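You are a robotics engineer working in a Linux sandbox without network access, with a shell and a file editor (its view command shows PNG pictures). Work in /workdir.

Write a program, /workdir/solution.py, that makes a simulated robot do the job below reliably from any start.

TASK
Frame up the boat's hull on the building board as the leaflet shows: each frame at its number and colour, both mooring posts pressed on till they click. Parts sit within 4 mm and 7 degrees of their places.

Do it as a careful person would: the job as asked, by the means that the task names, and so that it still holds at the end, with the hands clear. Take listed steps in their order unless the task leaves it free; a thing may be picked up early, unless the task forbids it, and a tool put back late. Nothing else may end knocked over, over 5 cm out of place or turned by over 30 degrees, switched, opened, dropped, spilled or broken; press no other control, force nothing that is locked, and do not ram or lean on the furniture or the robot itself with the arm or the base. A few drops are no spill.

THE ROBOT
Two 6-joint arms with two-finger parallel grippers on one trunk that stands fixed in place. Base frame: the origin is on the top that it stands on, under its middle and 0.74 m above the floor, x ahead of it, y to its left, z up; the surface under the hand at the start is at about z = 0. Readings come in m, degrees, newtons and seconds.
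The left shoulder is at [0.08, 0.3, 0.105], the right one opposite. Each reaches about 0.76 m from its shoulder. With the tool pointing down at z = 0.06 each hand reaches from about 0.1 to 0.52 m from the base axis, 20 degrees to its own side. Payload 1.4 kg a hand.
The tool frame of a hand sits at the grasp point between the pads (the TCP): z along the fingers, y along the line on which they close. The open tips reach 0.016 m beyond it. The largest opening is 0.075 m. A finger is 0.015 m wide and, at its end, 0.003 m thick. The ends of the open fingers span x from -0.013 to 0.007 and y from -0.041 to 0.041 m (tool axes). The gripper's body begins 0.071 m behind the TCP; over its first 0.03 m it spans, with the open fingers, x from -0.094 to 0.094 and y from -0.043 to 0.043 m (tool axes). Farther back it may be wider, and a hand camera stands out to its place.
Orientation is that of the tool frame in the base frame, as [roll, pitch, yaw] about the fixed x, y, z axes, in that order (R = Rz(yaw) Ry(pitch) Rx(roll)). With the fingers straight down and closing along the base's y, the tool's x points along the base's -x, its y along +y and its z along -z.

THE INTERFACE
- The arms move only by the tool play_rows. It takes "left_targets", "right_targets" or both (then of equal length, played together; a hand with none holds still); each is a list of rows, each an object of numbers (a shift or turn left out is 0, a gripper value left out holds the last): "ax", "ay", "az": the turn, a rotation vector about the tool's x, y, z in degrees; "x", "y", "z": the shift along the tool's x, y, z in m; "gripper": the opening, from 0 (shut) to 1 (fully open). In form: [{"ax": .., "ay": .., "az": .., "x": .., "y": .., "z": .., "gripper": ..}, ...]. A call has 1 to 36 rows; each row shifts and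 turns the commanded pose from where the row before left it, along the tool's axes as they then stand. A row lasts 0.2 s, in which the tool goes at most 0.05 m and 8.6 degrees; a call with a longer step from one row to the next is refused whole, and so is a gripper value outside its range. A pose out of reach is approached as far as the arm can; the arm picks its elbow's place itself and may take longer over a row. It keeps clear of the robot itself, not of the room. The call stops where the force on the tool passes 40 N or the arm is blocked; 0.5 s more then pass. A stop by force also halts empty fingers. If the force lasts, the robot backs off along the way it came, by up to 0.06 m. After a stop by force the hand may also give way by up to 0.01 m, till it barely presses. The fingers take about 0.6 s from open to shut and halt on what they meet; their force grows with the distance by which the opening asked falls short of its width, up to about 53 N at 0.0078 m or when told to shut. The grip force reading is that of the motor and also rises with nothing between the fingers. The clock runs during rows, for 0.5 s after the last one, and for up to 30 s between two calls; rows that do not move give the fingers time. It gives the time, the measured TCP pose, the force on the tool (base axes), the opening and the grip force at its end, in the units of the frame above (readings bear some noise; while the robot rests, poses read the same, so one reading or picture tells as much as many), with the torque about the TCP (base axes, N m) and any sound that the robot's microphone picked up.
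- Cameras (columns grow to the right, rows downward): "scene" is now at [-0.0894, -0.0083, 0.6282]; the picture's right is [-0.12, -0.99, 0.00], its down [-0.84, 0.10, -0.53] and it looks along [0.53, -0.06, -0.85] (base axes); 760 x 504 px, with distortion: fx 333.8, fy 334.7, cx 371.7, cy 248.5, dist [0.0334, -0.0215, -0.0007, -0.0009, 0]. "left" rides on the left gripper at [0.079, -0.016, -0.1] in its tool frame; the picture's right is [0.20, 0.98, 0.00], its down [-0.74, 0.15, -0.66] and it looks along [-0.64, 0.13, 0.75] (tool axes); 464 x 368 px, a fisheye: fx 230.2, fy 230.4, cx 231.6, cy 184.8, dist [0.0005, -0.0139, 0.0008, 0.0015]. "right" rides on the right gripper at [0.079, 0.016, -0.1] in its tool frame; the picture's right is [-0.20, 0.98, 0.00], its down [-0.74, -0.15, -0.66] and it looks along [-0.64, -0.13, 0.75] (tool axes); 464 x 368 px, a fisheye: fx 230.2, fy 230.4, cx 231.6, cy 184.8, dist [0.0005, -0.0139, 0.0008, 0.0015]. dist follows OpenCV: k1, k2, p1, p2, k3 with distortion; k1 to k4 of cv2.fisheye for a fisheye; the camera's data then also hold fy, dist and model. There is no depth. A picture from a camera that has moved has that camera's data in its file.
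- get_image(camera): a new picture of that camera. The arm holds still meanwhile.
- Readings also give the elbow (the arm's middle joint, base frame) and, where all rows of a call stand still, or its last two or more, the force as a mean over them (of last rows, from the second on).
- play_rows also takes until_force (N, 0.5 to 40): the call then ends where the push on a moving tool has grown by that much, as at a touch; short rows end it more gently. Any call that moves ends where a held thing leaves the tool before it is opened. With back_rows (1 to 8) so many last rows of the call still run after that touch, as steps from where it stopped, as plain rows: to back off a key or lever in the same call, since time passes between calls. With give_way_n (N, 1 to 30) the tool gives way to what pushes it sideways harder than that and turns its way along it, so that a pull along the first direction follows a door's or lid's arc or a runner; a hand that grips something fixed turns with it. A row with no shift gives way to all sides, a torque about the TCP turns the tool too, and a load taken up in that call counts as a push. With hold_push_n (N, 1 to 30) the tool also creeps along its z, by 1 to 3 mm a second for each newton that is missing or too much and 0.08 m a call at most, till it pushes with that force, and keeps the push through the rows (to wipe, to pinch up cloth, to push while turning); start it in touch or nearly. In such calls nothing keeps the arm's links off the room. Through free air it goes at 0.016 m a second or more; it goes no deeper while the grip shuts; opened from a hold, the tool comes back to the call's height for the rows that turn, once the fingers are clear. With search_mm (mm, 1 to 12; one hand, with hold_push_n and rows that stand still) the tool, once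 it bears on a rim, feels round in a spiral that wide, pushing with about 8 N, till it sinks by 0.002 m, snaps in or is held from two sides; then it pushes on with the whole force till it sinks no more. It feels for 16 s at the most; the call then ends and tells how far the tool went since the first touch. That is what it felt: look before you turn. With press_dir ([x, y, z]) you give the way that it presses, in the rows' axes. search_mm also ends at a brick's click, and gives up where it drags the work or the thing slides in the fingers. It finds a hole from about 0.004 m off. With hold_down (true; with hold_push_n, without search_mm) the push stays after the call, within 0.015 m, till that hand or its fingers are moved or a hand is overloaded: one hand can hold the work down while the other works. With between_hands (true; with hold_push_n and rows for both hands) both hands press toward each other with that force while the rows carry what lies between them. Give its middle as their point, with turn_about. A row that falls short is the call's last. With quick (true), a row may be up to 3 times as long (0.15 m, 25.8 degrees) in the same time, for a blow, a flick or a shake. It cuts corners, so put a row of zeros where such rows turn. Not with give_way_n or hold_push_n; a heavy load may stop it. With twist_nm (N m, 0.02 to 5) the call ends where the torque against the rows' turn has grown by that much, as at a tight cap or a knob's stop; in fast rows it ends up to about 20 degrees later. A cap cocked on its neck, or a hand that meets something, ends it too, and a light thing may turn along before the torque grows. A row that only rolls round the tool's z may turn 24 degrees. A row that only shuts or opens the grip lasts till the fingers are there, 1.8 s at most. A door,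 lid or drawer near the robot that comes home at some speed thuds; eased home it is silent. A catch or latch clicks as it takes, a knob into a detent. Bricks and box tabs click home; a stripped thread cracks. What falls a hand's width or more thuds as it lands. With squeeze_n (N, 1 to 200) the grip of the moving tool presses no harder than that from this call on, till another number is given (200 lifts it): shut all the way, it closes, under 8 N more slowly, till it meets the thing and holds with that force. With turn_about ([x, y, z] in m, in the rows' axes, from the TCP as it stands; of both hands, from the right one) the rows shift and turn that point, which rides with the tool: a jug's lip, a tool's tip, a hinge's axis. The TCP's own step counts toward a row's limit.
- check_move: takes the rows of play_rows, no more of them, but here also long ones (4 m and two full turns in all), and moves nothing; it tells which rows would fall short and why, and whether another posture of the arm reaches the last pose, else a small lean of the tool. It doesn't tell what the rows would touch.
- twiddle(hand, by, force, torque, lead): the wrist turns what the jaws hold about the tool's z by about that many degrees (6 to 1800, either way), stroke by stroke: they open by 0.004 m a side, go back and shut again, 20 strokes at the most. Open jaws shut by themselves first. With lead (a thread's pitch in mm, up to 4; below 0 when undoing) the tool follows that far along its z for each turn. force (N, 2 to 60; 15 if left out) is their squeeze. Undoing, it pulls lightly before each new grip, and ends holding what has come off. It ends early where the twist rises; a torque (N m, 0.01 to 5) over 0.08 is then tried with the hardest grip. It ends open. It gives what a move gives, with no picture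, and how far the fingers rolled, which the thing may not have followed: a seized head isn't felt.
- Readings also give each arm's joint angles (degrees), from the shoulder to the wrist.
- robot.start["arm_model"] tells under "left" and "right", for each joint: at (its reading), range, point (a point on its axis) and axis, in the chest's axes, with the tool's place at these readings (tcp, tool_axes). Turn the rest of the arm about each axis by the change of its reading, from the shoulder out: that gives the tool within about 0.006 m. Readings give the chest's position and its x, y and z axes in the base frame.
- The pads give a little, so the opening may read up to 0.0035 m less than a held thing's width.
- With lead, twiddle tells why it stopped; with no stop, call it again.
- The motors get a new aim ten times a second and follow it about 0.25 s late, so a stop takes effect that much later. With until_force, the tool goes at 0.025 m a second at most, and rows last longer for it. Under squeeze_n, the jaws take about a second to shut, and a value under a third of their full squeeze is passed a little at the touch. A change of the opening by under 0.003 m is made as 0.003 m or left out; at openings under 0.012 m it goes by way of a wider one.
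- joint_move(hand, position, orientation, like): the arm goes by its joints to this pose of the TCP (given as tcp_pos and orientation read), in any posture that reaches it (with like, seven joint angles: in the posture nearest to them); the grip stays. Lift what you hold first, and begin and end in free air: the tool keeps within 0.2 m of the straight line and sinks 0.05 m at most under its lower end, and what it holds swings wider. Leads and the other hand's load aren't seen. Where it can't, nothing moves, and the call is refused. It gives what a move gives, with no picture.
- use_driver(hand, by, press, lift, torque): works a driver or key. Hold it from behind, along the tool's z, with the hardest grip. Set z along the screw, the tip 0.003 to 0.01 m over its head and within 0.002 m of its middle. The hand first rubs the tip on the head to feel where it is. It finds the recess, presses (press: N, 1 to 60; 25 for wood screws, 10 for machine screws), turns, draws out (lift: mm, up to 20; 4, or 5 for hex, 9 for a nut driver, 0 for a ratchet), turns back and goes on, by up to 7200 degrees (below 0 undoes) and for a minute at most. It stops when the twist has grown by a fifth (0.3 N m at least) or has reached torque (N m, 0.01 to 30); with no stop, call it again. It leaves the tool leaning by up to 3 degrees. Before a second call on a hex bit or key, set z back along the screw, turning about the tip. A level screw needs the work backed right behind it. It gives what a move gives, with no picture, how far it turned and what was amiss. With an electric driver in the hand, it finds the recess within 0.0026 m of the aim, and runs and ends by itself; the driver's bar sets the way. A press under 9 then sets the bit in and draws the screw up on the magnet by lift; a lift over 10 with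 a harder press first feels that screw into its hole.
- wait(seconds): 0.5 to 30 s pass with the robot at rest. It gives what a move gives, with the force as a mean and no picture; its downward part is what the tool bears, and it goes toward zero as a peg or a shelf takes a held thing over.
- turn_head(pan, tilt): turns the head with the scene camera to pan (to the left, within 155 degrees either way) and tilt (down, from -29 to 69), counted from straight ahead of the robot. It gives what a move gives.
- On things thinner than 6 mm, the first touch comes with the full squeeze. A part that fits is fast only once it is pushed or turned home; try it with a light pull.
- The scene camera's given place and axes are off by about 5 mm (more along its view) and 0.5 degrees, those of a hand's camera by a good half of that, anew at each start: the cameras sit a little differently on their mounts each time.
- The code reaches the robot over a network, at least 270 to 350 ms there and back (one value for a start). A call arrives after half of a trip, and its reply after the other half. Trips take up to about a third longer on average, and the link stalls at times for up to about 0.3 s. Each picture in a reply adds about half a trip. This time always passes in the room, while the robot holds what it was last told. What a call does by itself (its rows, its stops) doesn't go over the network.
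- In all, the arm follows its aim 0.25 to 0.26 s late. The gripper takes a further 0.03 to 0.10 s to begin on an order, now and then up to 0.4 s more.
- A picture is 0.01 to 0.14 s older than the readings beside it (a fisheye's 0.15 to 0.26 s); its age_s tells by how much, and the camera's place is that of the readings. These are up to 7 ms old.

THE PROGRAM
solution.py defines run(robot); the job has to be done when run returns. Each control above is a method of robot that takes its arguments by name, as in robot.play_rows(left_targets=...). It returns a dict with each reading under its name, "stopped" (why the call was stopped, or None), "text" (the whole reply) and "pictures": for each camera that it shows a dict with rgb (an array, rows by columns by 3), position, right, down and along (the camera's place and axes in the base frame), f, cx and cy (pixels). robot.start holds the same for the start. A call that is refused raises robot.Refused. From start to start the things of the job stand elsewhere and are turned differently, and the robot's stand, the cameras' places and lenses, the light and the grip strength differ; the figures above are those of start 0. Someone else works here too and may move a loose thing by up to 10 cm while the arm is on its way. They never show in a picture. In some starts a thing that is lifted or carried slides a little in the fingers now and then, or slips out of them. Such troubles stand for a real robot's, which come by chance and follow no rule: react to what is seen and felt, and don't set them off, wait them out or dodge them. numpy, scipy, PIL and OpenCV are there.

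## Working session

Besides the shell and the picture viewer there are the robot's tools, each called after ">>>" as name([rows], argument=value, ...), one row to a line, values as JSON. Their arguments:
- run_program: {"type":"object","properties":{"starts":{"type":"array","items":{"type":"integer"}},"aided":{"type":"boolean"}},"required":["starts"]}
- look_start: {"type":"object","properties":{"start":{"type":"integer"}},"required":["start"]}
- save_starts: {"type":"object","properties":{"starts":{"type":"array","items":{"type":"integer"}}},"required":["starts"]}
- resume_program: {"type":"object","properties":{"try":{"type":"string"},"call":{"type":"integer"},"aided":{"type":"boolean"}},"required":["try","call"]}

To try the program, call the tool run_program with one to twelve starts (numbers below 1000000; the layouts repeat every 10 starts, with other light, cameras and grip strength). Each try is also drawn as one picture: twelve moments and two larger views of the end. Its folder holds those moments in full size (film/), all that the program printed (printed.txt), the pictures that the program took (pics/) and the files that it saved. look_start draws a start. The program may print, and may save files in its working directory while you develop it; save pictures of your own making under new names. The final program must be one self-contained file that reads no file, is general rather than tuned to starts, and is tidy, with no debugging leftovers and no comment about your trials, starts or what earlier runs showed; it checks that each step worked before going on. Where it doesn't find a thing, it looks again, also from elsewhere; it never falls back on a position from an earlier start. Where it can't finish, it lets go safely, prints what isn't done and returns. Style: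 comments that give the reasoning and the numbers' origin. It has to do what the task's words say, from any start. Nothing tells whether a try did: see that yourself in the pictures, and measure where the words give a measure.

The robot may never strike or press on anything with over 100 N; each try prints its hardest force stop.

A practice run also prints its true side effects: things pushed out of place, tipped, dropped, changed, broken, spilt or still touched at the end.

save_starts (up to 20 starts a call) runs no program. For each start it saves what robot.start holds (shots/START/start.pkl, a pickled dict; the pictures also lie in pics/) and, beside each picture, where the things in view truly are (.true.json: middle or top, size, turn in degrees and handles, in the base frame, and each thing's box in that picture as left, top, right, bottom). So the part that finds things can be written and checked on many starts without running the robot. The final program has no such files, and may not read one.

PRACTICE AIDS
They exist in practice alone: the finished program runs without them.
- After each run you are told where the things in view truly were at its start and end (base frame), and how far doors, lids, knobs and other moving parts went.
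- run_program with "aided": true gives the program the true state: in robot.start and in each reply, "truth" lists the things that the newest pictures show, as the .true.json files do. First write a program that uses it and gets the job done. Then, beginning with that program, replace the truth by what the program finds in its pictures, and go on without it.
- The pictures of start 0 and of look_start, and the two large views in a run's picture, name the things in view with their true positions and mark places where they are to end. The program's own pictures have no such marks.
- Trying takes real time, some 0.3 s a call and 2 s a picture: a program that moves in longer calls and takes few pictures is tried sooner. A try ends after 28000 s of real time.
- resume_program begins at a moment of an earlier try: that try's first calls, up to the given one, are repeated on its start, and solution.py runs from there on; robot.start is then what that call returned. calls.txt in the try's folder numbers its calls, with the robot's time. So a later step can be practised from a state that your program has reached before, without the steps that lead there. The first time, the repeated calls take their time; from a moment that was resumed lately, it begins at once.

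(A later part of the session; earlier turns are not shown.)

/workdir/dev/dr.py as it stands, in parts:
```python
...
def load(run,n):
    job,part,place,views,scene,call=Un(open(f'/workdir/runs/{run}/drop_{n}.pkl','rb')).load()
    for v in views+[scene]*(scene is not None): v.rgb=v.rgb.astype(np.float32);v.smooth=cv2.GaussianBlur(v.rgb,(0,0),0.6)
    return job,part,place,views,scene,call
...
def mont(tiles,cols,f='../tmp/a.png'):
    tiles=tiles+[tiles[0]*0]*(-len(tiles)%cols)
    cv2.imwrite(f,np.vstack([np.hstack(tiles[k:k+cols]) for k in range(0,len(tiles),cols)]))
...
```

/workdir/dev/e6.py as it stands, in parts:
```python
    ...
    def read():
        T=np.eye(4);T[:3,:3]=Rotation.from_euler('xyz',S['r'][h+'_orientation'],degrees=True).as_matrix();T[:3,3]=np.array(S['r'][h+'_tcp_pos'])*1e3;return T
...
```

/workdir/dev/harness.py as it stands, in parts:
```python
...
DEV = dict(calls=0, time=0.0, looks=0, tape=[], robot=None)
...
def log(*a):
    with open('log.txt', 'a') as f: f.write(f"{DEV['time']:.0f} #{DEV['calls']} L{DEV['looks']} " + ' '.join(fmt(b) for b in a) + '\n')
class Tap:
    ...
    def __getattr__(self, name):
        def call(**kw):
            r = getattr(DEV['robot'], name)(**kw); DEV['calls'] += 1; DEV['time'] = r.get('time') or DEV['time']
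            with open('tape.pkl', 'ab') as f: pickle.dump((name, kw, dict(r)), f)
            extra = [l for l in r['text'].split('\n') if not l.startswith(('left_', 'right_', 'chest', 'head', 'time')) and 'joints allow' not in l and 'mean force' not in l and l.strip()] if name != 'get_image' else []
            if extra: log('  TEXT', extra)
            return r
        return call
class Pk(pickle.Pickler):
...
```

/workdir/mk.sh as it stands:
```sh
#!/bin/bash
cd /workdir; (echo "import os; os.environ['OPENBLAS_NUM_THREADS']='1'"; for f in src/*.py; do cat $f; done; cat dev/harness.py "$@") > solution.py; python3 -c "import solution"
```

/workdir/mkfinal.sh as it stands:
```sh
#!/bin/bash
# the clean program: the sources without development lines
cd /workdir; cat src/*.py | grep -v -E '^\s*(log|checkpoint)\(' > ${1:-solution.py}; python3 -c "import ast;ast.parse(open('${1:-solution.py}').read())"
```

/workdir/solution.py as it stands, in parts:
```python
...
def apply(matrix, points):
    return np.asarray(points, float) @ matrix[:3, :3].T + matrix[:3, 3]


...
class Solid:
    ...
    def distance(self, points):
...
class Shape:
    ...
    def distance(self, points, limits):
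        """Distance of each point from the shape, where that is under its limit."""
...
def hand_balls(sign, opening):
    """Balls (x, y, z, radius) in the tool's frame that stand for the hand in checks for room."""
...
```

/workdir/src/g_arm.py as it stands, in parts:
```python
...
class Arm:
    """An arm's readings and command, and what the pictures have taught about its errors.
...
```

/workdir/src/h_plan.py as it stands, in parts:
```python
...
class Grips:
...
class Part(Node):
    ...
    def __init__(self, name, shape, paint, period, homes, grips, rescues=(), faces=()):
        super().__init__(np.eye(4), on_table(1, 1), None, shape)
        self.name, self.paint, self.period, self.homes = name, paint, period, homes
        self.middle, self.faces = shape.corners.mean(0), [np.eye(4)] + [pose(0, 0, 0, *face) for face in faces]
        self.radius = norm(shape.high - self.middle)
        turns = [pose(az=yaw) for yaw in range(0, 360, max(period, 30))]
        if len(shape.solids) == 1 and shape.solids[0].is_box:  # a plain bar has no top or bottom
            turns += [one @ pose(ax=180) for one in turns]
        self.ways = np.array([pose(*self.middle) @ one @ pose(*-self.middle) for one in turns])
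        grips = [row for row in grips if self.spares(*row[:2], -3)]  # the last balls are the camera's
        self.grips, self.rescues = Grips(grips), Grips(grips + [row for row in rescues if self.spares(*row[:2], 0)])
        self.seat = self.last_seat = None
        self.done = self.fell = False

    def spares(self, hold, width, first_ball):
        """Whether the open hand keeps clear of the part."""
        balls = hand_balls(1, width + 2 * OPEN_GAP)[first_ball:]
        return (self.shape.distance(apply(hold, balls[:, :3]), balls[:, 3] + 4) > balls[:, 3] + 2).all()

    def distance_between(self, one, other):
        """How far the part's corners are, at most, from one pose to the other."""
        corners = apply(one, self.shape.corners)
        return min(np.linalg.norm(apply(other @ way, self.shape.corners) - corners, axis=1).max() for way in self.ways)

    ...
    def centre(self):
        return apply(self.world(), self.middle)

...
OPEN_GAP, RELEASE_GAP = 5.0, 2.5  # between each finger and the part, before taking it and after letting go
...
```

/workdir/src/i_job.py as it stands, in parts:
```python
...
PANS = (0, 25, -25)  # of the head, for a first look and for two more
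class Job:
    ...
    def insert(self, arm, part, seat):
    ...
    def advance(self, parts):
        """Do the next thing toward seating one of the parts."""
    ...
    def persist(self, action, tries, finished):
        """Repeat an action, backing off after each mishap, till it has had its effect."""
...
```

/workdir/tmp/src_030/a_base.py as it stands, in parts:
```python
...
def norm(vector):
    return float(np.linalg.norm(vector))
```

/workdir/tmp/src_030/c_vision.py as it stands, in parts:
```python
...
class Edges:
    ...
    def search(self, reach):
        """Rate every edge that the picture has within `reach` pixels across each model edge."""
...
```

```bash
cd /workdir && python3 - <<'E'
p='src/h_plan.py';s=open(p).read()
s=s.replace("""        grips = [row for row in grips if self.spares(*row[:2], -3)]  # the last balls are the camera's
        self.grips, self.rescues = Grips(grips), Grips(grips + [row for row in rescues if self.spares(*row[:2], 0)])
""","""        # The last ball is the camera's.  It is a third wider than the camera, which may thus come that much nearer.
        grips = [row for row in grips if self.gaps(*row[:2])[-1] > -7.5]
        self.grips, self.rescues = Grips(grips), Grips(grips + [row for row in rescues if self.gaps(*row[:2]).min() > 2])
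""")
a=s.index("    def spares(");b=s.index("    def distance_between")
s=s[:a]+'''    def gaps(self, hold, width):
        """How far each of the open hand's balls is from the part, up to 4 mm."""
        balls = hand_balls(1, width + 2 * OPEN_GAP)
        return self.shape.distance(apply(hold, balls[:, :3]), balls[:, 3] + 4) - balls[:, 3]

'''+s[b:]
open(p,'w').write(s)
E
cd dev;python3 p4.py "[0]" 0 1 2 3 4 5 6 7 8 9 2>&1 | cut -c1-220; cd ..; ./mkfinal.sh; python3 -c "import solution"; wc solution.py
```

```text
0 [434. -51.] 0s keel:r1/p15e54x-3
1 [492.   2.] 0s keel:l2/p40e48x5
2 [494.  10.] 0s keel:r4/p35e52x75
3 [501.   7.] 0s keel:r2/p40e42x-5
4 [490.  -2.] 0s keel:r1/p35e44x-5
5 [498.   4.] 0s keel:r2/p40e45x-5
6 [444. -53.] 0s keel:r1/p15e51x-3
7 [431. -49.] 0s keel:l1/p30e49x4
8 [452. 161.] 0s keel:l1/p15e66x3
9 [487.   4.] 0s keel:r1/p35e43x-5
  2099  14062 112775 solution.py
```

>>> run_program(starts=[100,102,103,105])

```text
start 100: the program ran to its end; ended at 1081 s after 580 calls; force stops 0; side effects: none; picture: runs/034_start100/film.png
truly, at the start (base frame, m): plywood keel middle [0.206, 0.085, 0.049], turned -108.0 degrees; hull frame middle [0.181, -0.198, 0.04], turned -116.0 degrees; hull frame middle [0.223, -0.218, 0.04], turned -116.0 degrees; hull frame middle [0.264, -0.238, 0.04], turned -116.0 degrees; hull frame middle [0.306, -0.258, 0.04], turned -116.0 degrees; hull frame middle [0.216, -0.42, 0.04], turned -83.0 degrees; hull frame middle [0.261, -0.414, 0.04], turned -83.0 degrees; hull frame middle [0.307, -0.408, 0.04], turned -83.0 degrees; hull frame middle [0.353, -0.402, 0.04], turned -83.0 degrees; motor bed middle [0.267, -0.535, 0.016], turned -71.0 degrees; servo bed middle [0.419, -0.482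, 0.016], turned -74.0 degrees; ballast saddle middle [0.434, -0.553, 0.012], turned -116.0 degrees; deck stringer middle [0.132, 0.113, 0.023], turned -108.0 degrees; deck stringer middle [0.168, 0.095, 0.023], turned -108.0 degrees; pointed foredeck middle [0.55, -0.379, 0.008], turned -99.0 degrees; rounded afterdeck middle [0.341, 0.298, 0.008], turned -83.0 degrees
truly, at the end (base frame, m): plywood keel middle [0.439, -0.059, 0.059], turned -90.0 degrees; hull frame middle [0.439, -0.071, 0.054], turned 0.0 degrees; hull frame middle [0.439, 0.09, 0.054], turned 0.0 degrees; hull frame middle [0.439, -0.151, 0.054], turned -179.0 degrees; hull frame middle [0.439, -0.031, 0.054], turned 180.0 degrees; hull frame middle [0.439, 0.05, 0.054], turned 0.0 degrees; hull frame middle [0.439, -0.191, 0.054], turned 0.0 degrees; hull frame middle [0.439, 0.009, 0.054], turned 0.0 degrees; hull frame middle [0.439, -0.11, 0.054], turned 0.0 degrees; motor bed middle [0.439, -0.05, 0.062], turned 90.0 degrees; servo bed middle [0.439, -0.01, 0.061], turned 90.0 degrees; ballast saddle middle [0.439, -0.09, 0.058], turned 90.0 degrees; deck stringer middle [0.463, -0.052, 0.079], turned -90.0 degrees; deck stringer middle [0.415, -0.052, 0.079], turned -90.0 degrees; pointed foredeck middle [0.439, -0.204, 0.092], turned -91.0 degrees; rounded afterdeck middle [0.439, 0.094, 0.092], turned -90.0 degrees
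Trouble: the afterdeck does not sit right.
The hull is framed up and both posts have clicked.

start 102: the program ran to its end; ended at 1171 s after 625 calls; force stops 0; side effects: none; picture: runs/034_start102/film.png
truly, at the start (base frame, m): plywood keel middle [0.356, 0.266, 0.049], turned -100.0 degrees; hull frame middle [0.239, -0.227, 0.04], turned -76.0 degrees; hull frame middle [0.284, -0.217, 0.04], turned -76.0 degrees; hull frame middle [0.328, -0.206, 0.04], turned -76.0 degrees; hull frame middle [0.373, -0.195, 0.04], turned -76.0 degrees; hull frame middle [0.258, -0.358, 0.04], turned -84.0 degrees; hull frame middle [0.304, -0.353, 0.04], turned -84.0 degrees; hull frame middle [0.35, -0.348, 0.04], turned -84.0 degrees; hull frame middle [0.396, -0.343, 0.04], turned -84.0 degrees; motor bed middle [0.27, -0.457, 0.016], turned -94.0 degrees; servo bed middle [0.375, -0.444, 0.016], turned -54.0 degrees; ballast saddle middle [0.449, -0.504, 0.012], turned -119.0 degrees; deck stringer middle [0.279, 0.283, 0.023], turned -100.0 degrees; deck stringer middle [0.318, 0.27, 0.023], turned -100.0 degrees; pointed foredeck middle [0.582, -0.337, 0.008], turned -85.0 degrees; rounded afterdeck middle [0.518, 0.318, 0.008], turned -54.0 degrees
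truly, at the end (base frame, m): plywood keel middle [0.489, -0.009, 0.059], turned -90.0 degrees; hull frame middle [0.489, -0.021, 0.054], turned 180.0 degrees; hull frame middle [0.489, 0.14, 0.054], turned 0.0 degrees; hull frame middle [0.489, -0.101, 0.054], turned -180.0 degrees; hull frame middle [0.489, 0.02, 0.054], turned 180.0 degrees; hull frame middle [0.489, 0.099, 0.054], turned 0.0 degrees; hull frame middle [0.489, -0.14, 0.054], turned -1.0 degrees; hull frame middle [0.489, 0.06, 0.054], turned 0.0 degrees; hull frame middle [0.489, -0.061, 0.054], turned 0.0 degrees; motor bed middle [0.489, -0.002, 0.062], turned 90.0 degrees; servo bed middle [0.489, 0.041, 0.061], turned 90.0 degrees; ballast saddle middle [0.489, -0.041, 0.058], turned -90.0 degrees; deck stringer middle [0.513, 0.0, 0.079], turned -90.0 degrees; deck stringer middle [0.465, -0.001, 0.079], turned -90.0 degrees; pointed foredeck middle [0.489, -0.154, 0.092], turned -91.0 degrees; rounded afterdeck middle [0.489, 0.145, 0.092], turned -90.0 degrees
The hull is framed up and both posts have clicked.

start 103: the program ran to its end; ended at 1310 s after 643 calls; force stops 0; side effects: none; picture: runs/034_start103/film.png
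truly, at the start (base frame, m): plywood keel middle [0.339, 0.197, 0.049], turned -89.0 degrees; hull frame middle [0.235, -0.214, 0.04], turned -84.0 degrees; hull frame middle [0.281, -0.209, 0.04], turned -84.0 degrees; hull frame middle [0.327, -0.204, 0.04], turned -84.0 degrees; hull frame middle [0.373, -0.2, 0.04], turned -84.0 degrees; hull frame middle [0.206, -0.336, 0.04], turned -98.0 degrees; hull frame middle [0.252, -0.342, 0.04], turned -98.0 degrees; hull frame middle [0.297, -0.349, 0.04], turned -98.0 degrees; hull frame middle [0.343, -0.355, 0.04], turned -98.0 degrees; motor bed middle [0.355, -0.493, 0.016], turned -119.0 degrees; servo bed middle [0.44, -0.413, 0.016], turned -89.0 degrees; ballast saddle middle [0.435, -0.476, 0.012], turned -124.0 degrees; deck stringer middle [0.259, 0.2, 0.023], turned -89.0 degrees; deck stringer middle [0.3, 0.194, 0.023], turned -89.0 degrees; pointed foredeck middle [0.578, -0.338, 0.008], turned -122.0 degrees; rounded afterdeck middle [0.519, 0.304, 0.008], turned -74.0 degrees
truly, at the end (base frame, m): plywood keel middle [0.489, -0.008, 0.059], turned -90.0 degrees; hull frame middle [0.489, -0.02, 0.054], turned 180.0 degrees; hull frame middle [0.489, 0.14, 0.054], turned 0.0 degrees; hull frame middle [0.489, -0.099, 0.054], turned 180.0 degrees; hull frame middle [0.489, 0.021, 0.054], turned 180.0 degrees; hull frame middle [0.489, 0.101, 0.054], turned -1.0 degrees; hull frame middle [0.489, -0.139, 0.054], turned 0.0 degrees; hull frame middle [0.489, 0.061, 0.054], turned 0.0 degrees; hull frame middle [0.489, -0.06, 0.054], turned 0.0 degrees; motor bed middle [0.489, 0.0, 0.062], turned 90.0 degrees; servo bed middle [0.489, 0.04, 0.061], turned 90.0 degrees; ballast saddle middle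 [0.489, -0.039, 0.058], turned -90.0 degrees; deck stringer middle [0.513, 0.001, 0.079], turned -90.0 degrees; deck stringer middle [0.465, 0.001, 0.079], turned -90.0 degrees; pointed foredeck middle [0.489, -0.153, 0.092], turned -91.0 degrees; rounded afterdeck middle [0.489, 0.145, 0.092], turned -90.0 degrees
The hull is framed up and both posts have clicked.

start 105: the program ran to its end; ended at 1144 s after 599 calls; force stops 0; side effects: none; picture: runs/034_start105/film.png
truly, at the start (base frame, m): plywood keel middle [0.275, 0.215, 0.049], turned -72.0 degrees; hull frame middle [0.173, -0.203, 0.04], turned -83.0 degrees; hull frame middle [0.219, -0.197, 0.04], turned -83.0 degrees; hull frame middle [0.264, -0.191, 0.04], turned -83.0 degrees; hull frame middle [0.31, -0.186, 0.04], turned -83.0 degrees; hull frame middle [0.287, -0.351, 0.04], turned -90.0 degrees; hull frame middle [0.333, -0.351, 0.04], turned -90.0 degrees; hull frame middle [0.379, -0.351, 0.04], turned -90.0 degrees; hull frame middle [0.425, -0.351, 0.04], turned -90.0 degrees; motor bed middle [0.304, -0.443, 0.016], turned -64.0 degrees; servo bed middle [0.428, -0.478, 0.016], turned -88.0 degrees; ballast saddle middle [0.53, -0.437, 0.012], turned -76.0 degrees; deck stringer middle [0.199, 0.193, 0.023], turned -72.0 degrees; deck stringer middle [0.239, 0.2, 0.023], turned -72.0 degrees; pointed foredeck middle [0.613, -0.337, 0.008], turned -82.0 degrees; rounded afterdeck middle [0.586, 0.319, 0.008], turned -99.0 degrees
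truly, at the end (base frame, m): plywood keel middle [0.489, -0.009, 0.059], turned -90.0 degrees; hull frame middle [0.489, -0.021, 0.054], turned -180.0 degrees; hull frame middle [0.489, 0.14, 0.054], turned 0.0 degrees; hull frame middle [0.489, -0.1, 0.054], turned -180.0 degrees; hull frame middle [0.489, 0.019, 0.054], turned -180.0 degrees; hull frame middle [0.489, 0.099, 0.054], turned 0.0 degrees; hull frame middle [0.489, -0.141, 0.054], turned -1.0 degrees; hull frame middle [0.489, 0.059, 0.054], turned 0.0 degrees; hull frame middle [0.489, -0.061, 0.054], turned 0.0 degrees; motor bed middle [0.489, 0.0, 0.062], turned 90.0 degrees; servo bed middle [0.489, 0.041, 0.061], turned 90.0 degrees; ballast saddle middle [0.489, -0.041, 0.058], turned 90.0 degrees; deck stringer middle [0.513, -0.002, 0.079], turned -90.0 degrees; deck stringer middle [0.465, -0.001, 0.079], turned -90.0 degrees; pointed foredeck middle [0.489, -0.154, 0.092], turned -91.0 degrees; rounded afterdeck middle [0.489, 0.144, 0.092], turned -90.0 degrees
Trouble: the afterdeck is not where it was seen.
The hull is framed up and both posts have clicked.
```

View /workdir/runs/034_start100/film.png

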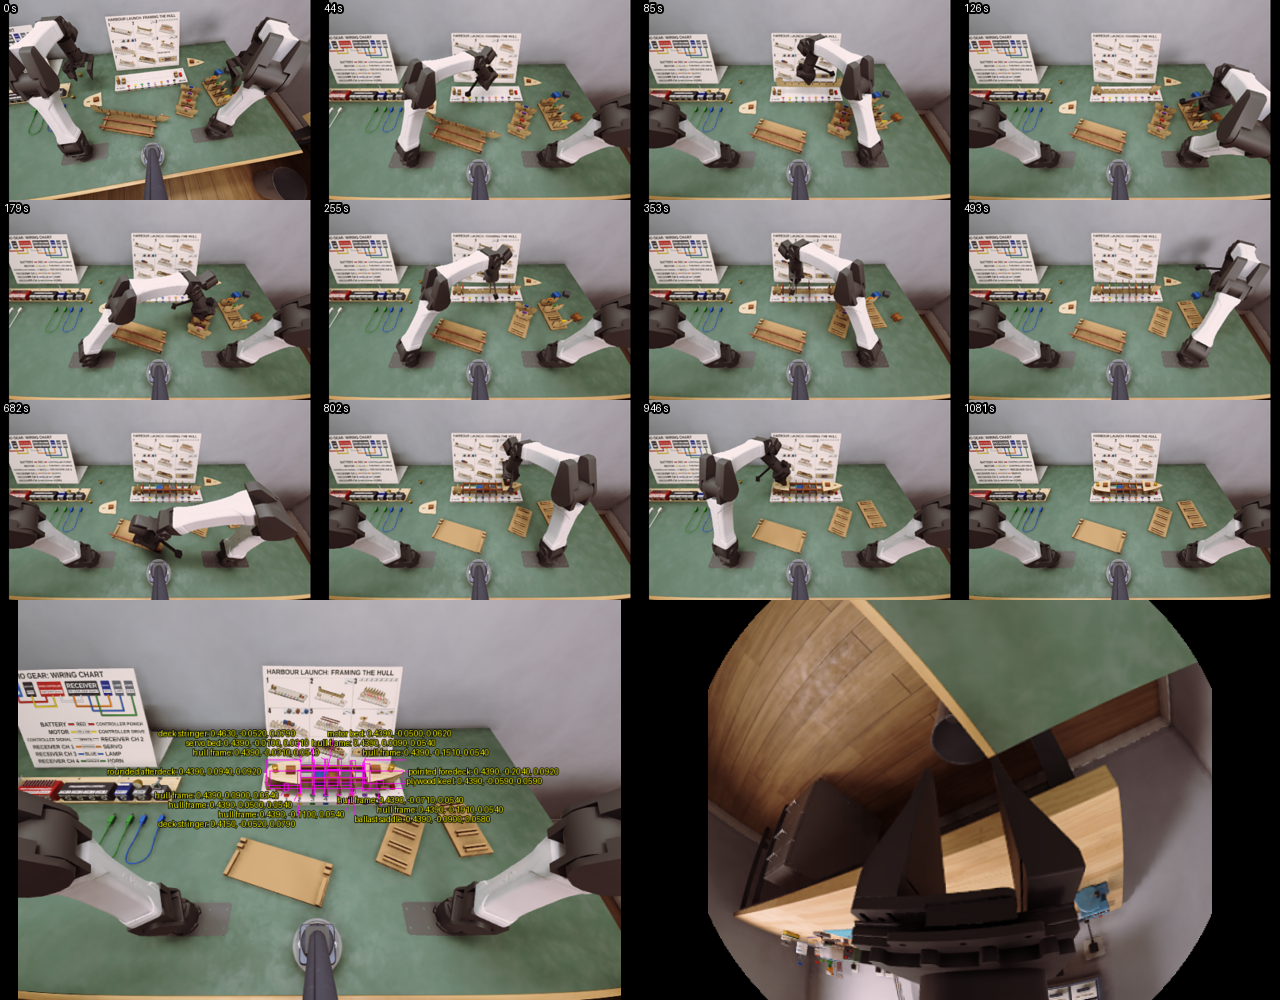

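```bash
cd /workdir; ls runs/034_start100 runs/034_start100/film; grep -c snap runs/034_start10*/calls.txt; head -5 runs/034_start100/calls.txt
```

```text
runs/034_start100:
calls.txt
film
film.png
pics
printed.txt
solution.py

runs/034_start100/film:
00_0s.png
01_44s.png
02_85s.png
03_126s.png
04_179s.png
05_255s.png
06_353s.png
07_493s.png
08_682s.png
09_802s.png
10_946s.png
11_1081s.png
runs/034_start100/calls.txt:0
runs/034_start102/calls.txt:0
runs/034_start103/calls.txt:0
runs/034_start105/calls.txt:0
1 8.4 s play_rows
2 13.2 s play_rows
3 14.6 s turn_head
4 14.9 s get_image
5 28.2 s play_rows
```

```bash
cd /workdir; ls runs/034_start100/pics | wc -l;  ls runs/034_start100/pics | sed -n '1,12p;60,70p'
```

```text
418
000_left.json
000_left.png
000_right.json
000_right.png
000_scene.json
000_scene.png
006_scene.json
006_scene.png
013_left.json
013_left.png
015_left.json
015_left.png
091_right.png
098_right.json
098_right.png
103_left.json
103_left.png
106_left.json
106_left.png
108_left.json
108_left.png
114_left.json
114_left.png
```

```bash
cd /workdir && python3 - <<'E'
import glob,re,sys,cv2
sys.path.insert(0,'dev');from mont import mont
ims=[]
for s in (51,52,54,55,56,57,58,59):
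    L=[l for l in open(f'runs/031_start{s}/log.txt') if 'RESULT' in l and 'stringer' in l]
    for l in L[:2]:
        n=re.search(r'L(\d+)',l)[1];ims.append(cv2.imread(f'runs/031_start{s}/L/{n}.jpg')[:400,250:750])
mont(ims,4,'tmp/a.png',0.75)
E
```

```text
(no output)
```

View /workdir/tmp/a.png

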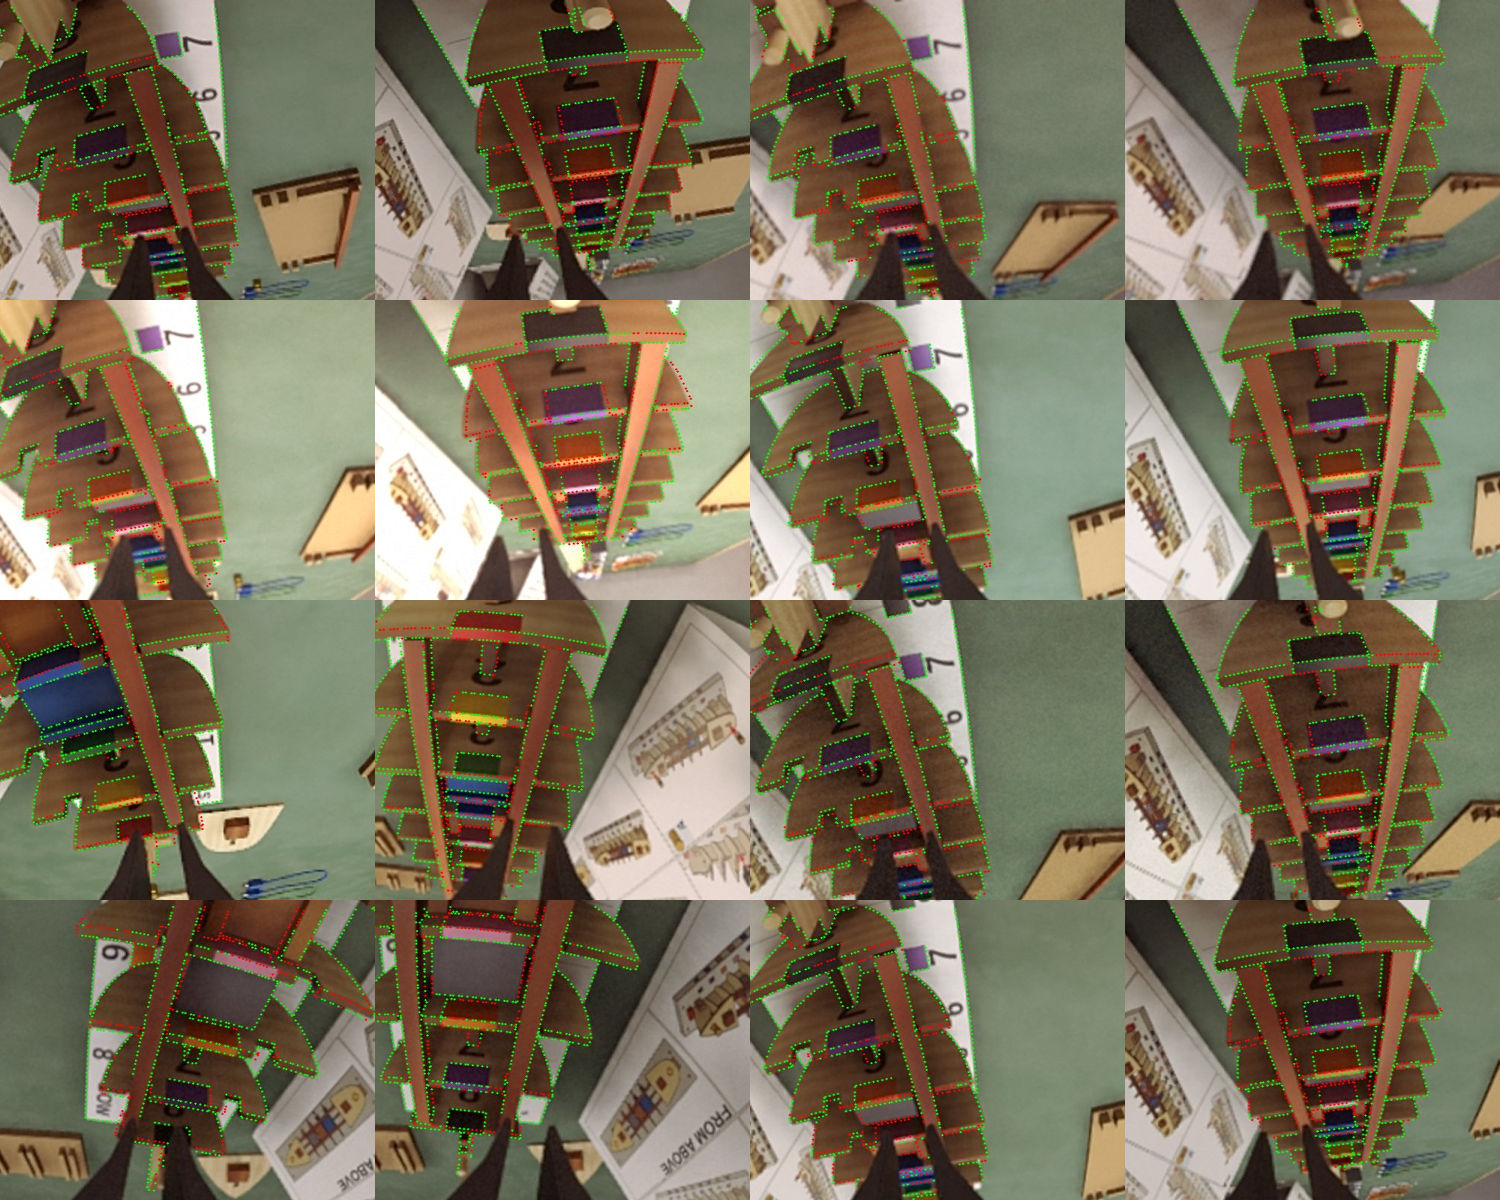

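```bash
cd /workdir && for f in runs/0[23]*/log.txt; do grep -H -B4 -E "slipped|Slip" $f | grep -E "closed|PLAN|slipped|Slip|TEXT" | sed 's/runs.//; s/.log.txt//' | cut -c1-190; done | grep -v "^02[5678]_start4" | head -60
```

```text
030_start37-844 #449 L163 closed 24.90 off [-0.6 1.0 -0.4 -0.1 0.1 0.1]
030_start37-848 #451 L163   TEXT ['heard: thud', 'stopped in row 6 (right hand): the held thing left the tool; the commanded pose is now the measured one']
030_start37:848 #451 L163 MISHAP the foredeck slipped out of the fingers
031_start51-88 #31 L16 closed 5.20 off [-0.64 -0.21 -0.13 0.12 0.11 0.31]
031_start51-92 #33 L16   TEXT ['heard: thud', 'stopped in row 6 (left hand): the held thing left the tool; the commanded pose is now the measured one']
031_start51:92 #33 L16 MISHAP the keel slipped out of the fingers
```

```bash
cd /workdir && for f in runs/0[123]*/log.txt; do awk -v f=$f '/PLAN/{p=$5" "$6} /closed/{c=$1" "$2} /left the tool|lipped|MISHAP.*slip/{if (c!=last) print substr(f,6,11), p, "closed at", c, "->", $1,$2, substr($0,index($0,"stopped"),22); last=c}' $f; done | head -40; ls -d runs/0[123]* | wc -l
```

```text
020_start12 servo bed closed at 633 #314 -> 635 #316 stopped in row 1 (left
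020_start16 frame 8 closed at 201 #92 -> 203 #93 stopped in row 7 (righ
030_start37 foredeck right closed at 844 #449 -> 848 #451 stopped in row 6 (righ
031_start51 keel left closed at 88 #31 -> 92 #33 stopped in row 6 (left
60
```

```bash
cd /workdir && cat > dev/hook_drop.py <<'E'
# experiment: let parts go on purpose, at a random moment after the grasp, and leave the job to recover
START = int(os.getcwd().split('start')[-1]) if 'start' in os.getcwd().split('/')[-1] else 0
DEV.update(seen=None, wait=None, dropped=[], rng=np.random.default_rng(START))
ODDS = dict(keel=0.3, frame=0.45, bed=0.4, saddle=0.4, stringer=0.5, deck=0.4, post=0.6)
_play = Arm.play
def play(self, aims, opening=None, **kw):
    if self.held and opening is None and (self.side, self.held.name) != DEV['seen'] and not self.other.held and self.held.seat is None and not DEV.get('calm'):
        name = self.held.name; DEV['seen'] = (self.side, name); DEV['wait'] = None
        if name not in DEV['dropped'] and DEV['rng'].random() < next(v for k, v in ODDS.items() if k in name):
            DEV['wait'] = int(DEV['rng'].integers(3, 17)); log('DROP', name, 'after rows', DEV['wait'])
        DEV['dropped'].append(name)
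    if not (self.held or self.other.held): DEV['seen'] = DEV['wait'] = None
    if self.held and DEV['wait'] is not None:
        if len(aims) > DEV['wait']:
            k, DEV['wait'] = DEV['wait'], None
            aims = (list(aims) + [aims[-1]] * 3)[:k + 3]; aims += aims[-1:] * 4
            robot, wide = self.robot, (self.opening + 4) / 75
            class Loose:
                def play_rows(_, **kw):
                    rows = kw[self.side + '_targets']; rows[k]['gripper'] = min(wide, 1); rows[k + 3]['gripper'] = 0
                    return robot.play_rows(**kw)
            self.robot = Loose()
            try: return _play(self, aims, opening, **kw)
            finally: self.robot = robot
        DEV['wait'] -= len(aims)
    return _play(self, aims, opening, **kw)
Arm.play = play
def build(self):
    if not self.persist(self.prepare, len(PANS), lambda: True): return
    lost = []
    for group in self.steps:
        while parts := [part for part in group if not part.done and part not in lost]:
            if not self.persist(lambda _: self.advance(parts), 8, lambda: any(part.done for part in parts)):
                lost += [self.last] if self.last in parts else parts; log('ABANDON', [p.name for p in lost])
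                if self.keel in lost: return
Job.build = build
_hunt = Job.hunt
def hunt(self, part, place):
    r = _hunt(self, part, place)
    truth = [t for a in self.arms for t in (a.reply.get('truth') or []) if norm(np.array(t.get('middle', t.get('top'))) * 1000 - part.centre()) < 25]
    log('  TRUTH', r, [(t.get('name'), (np.array(t.get('middle', t.get('top'))) * 1000).round()) for t in truth][:3])
    return r
Job.hunt = hunt
E
./mk.sh dev/hook_drop.py; python3 -c "
import json;d=json.load(open('shots/0/pics/000_scene.true.json'));print(str(d)[:400])"; ls shots/0 shots/0/pics; cp -r src tmp/src_034; ./mkfinal.sh tmp/final_034.py
```

```text
{'time_s': 0.0, 'things': [{'name': 'plywood keel', 'centre': [0.206, 0.085, 0.049], 'size': [0.397, 0.006, 0.081], 'yaw': -108.0, 'tilt': 0, 'foot_top_z': [0.008, 0.089], 'box': [200, 259, 410, 315]}, {'name': 'hull frame', 'centre': [0.181, -0.198, 0.04], 'size': [0.11, 0.004, 0.06], 'yaw': -116.0, 'tilt': 0, 'foot_top_z': [0.01, 0.07], 'box': [426, 270, 487, 299]}, {'name': 'hull frame', 'centr
shots/0:
pics
start.pkl

shots/0/pics:
000_left.json
000_left.png
000_left.true.json
000_right.json
000_right.png
000_right.true.json
000_scene.json
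000_scene.png
000_scene.true.json
```

```bash
cd /workdir && python3 - <<'E'
p='dev/harness.py';s=open(p).read()
s=s.replace("            if extra: log('  TEXT', extra)\n","            if extra: log('  TEXT', extra)\n            if name == 'get_image' and r.get('truth'): DEV['truth'] = r['truth']\n")
open(p,'w').write(s)
p='dev/hook_drop.py';s=open(p).read()
a=s.index("    truth = [t for");b=s.index("    return r\nJob.hunt")
s=s[:a]+"""    try:
        truth = DEV.get('truth') or []; truth = truth['things'] if isinstance(truth, dict) else truth
        truth = sorted((t for t in truth if 'centre' in t and part.name.split()[-1 if part not in self.frames else 0] in t['name']), key=lambda t: norm(np.array(t['centre']) * 1000 - part.centre()))
        log('  TRUTH', r, [((np.array(t['centre']) * 1000).round(), t.get('tilt')) for t in truth][:1])
    except Exception as e: log('  TRUTH?', repr(e))
"""+s[b:]
open(p,'w').write(s)
E
./mk.sh dev/hook_drop.py
```

```text
(no output)
```

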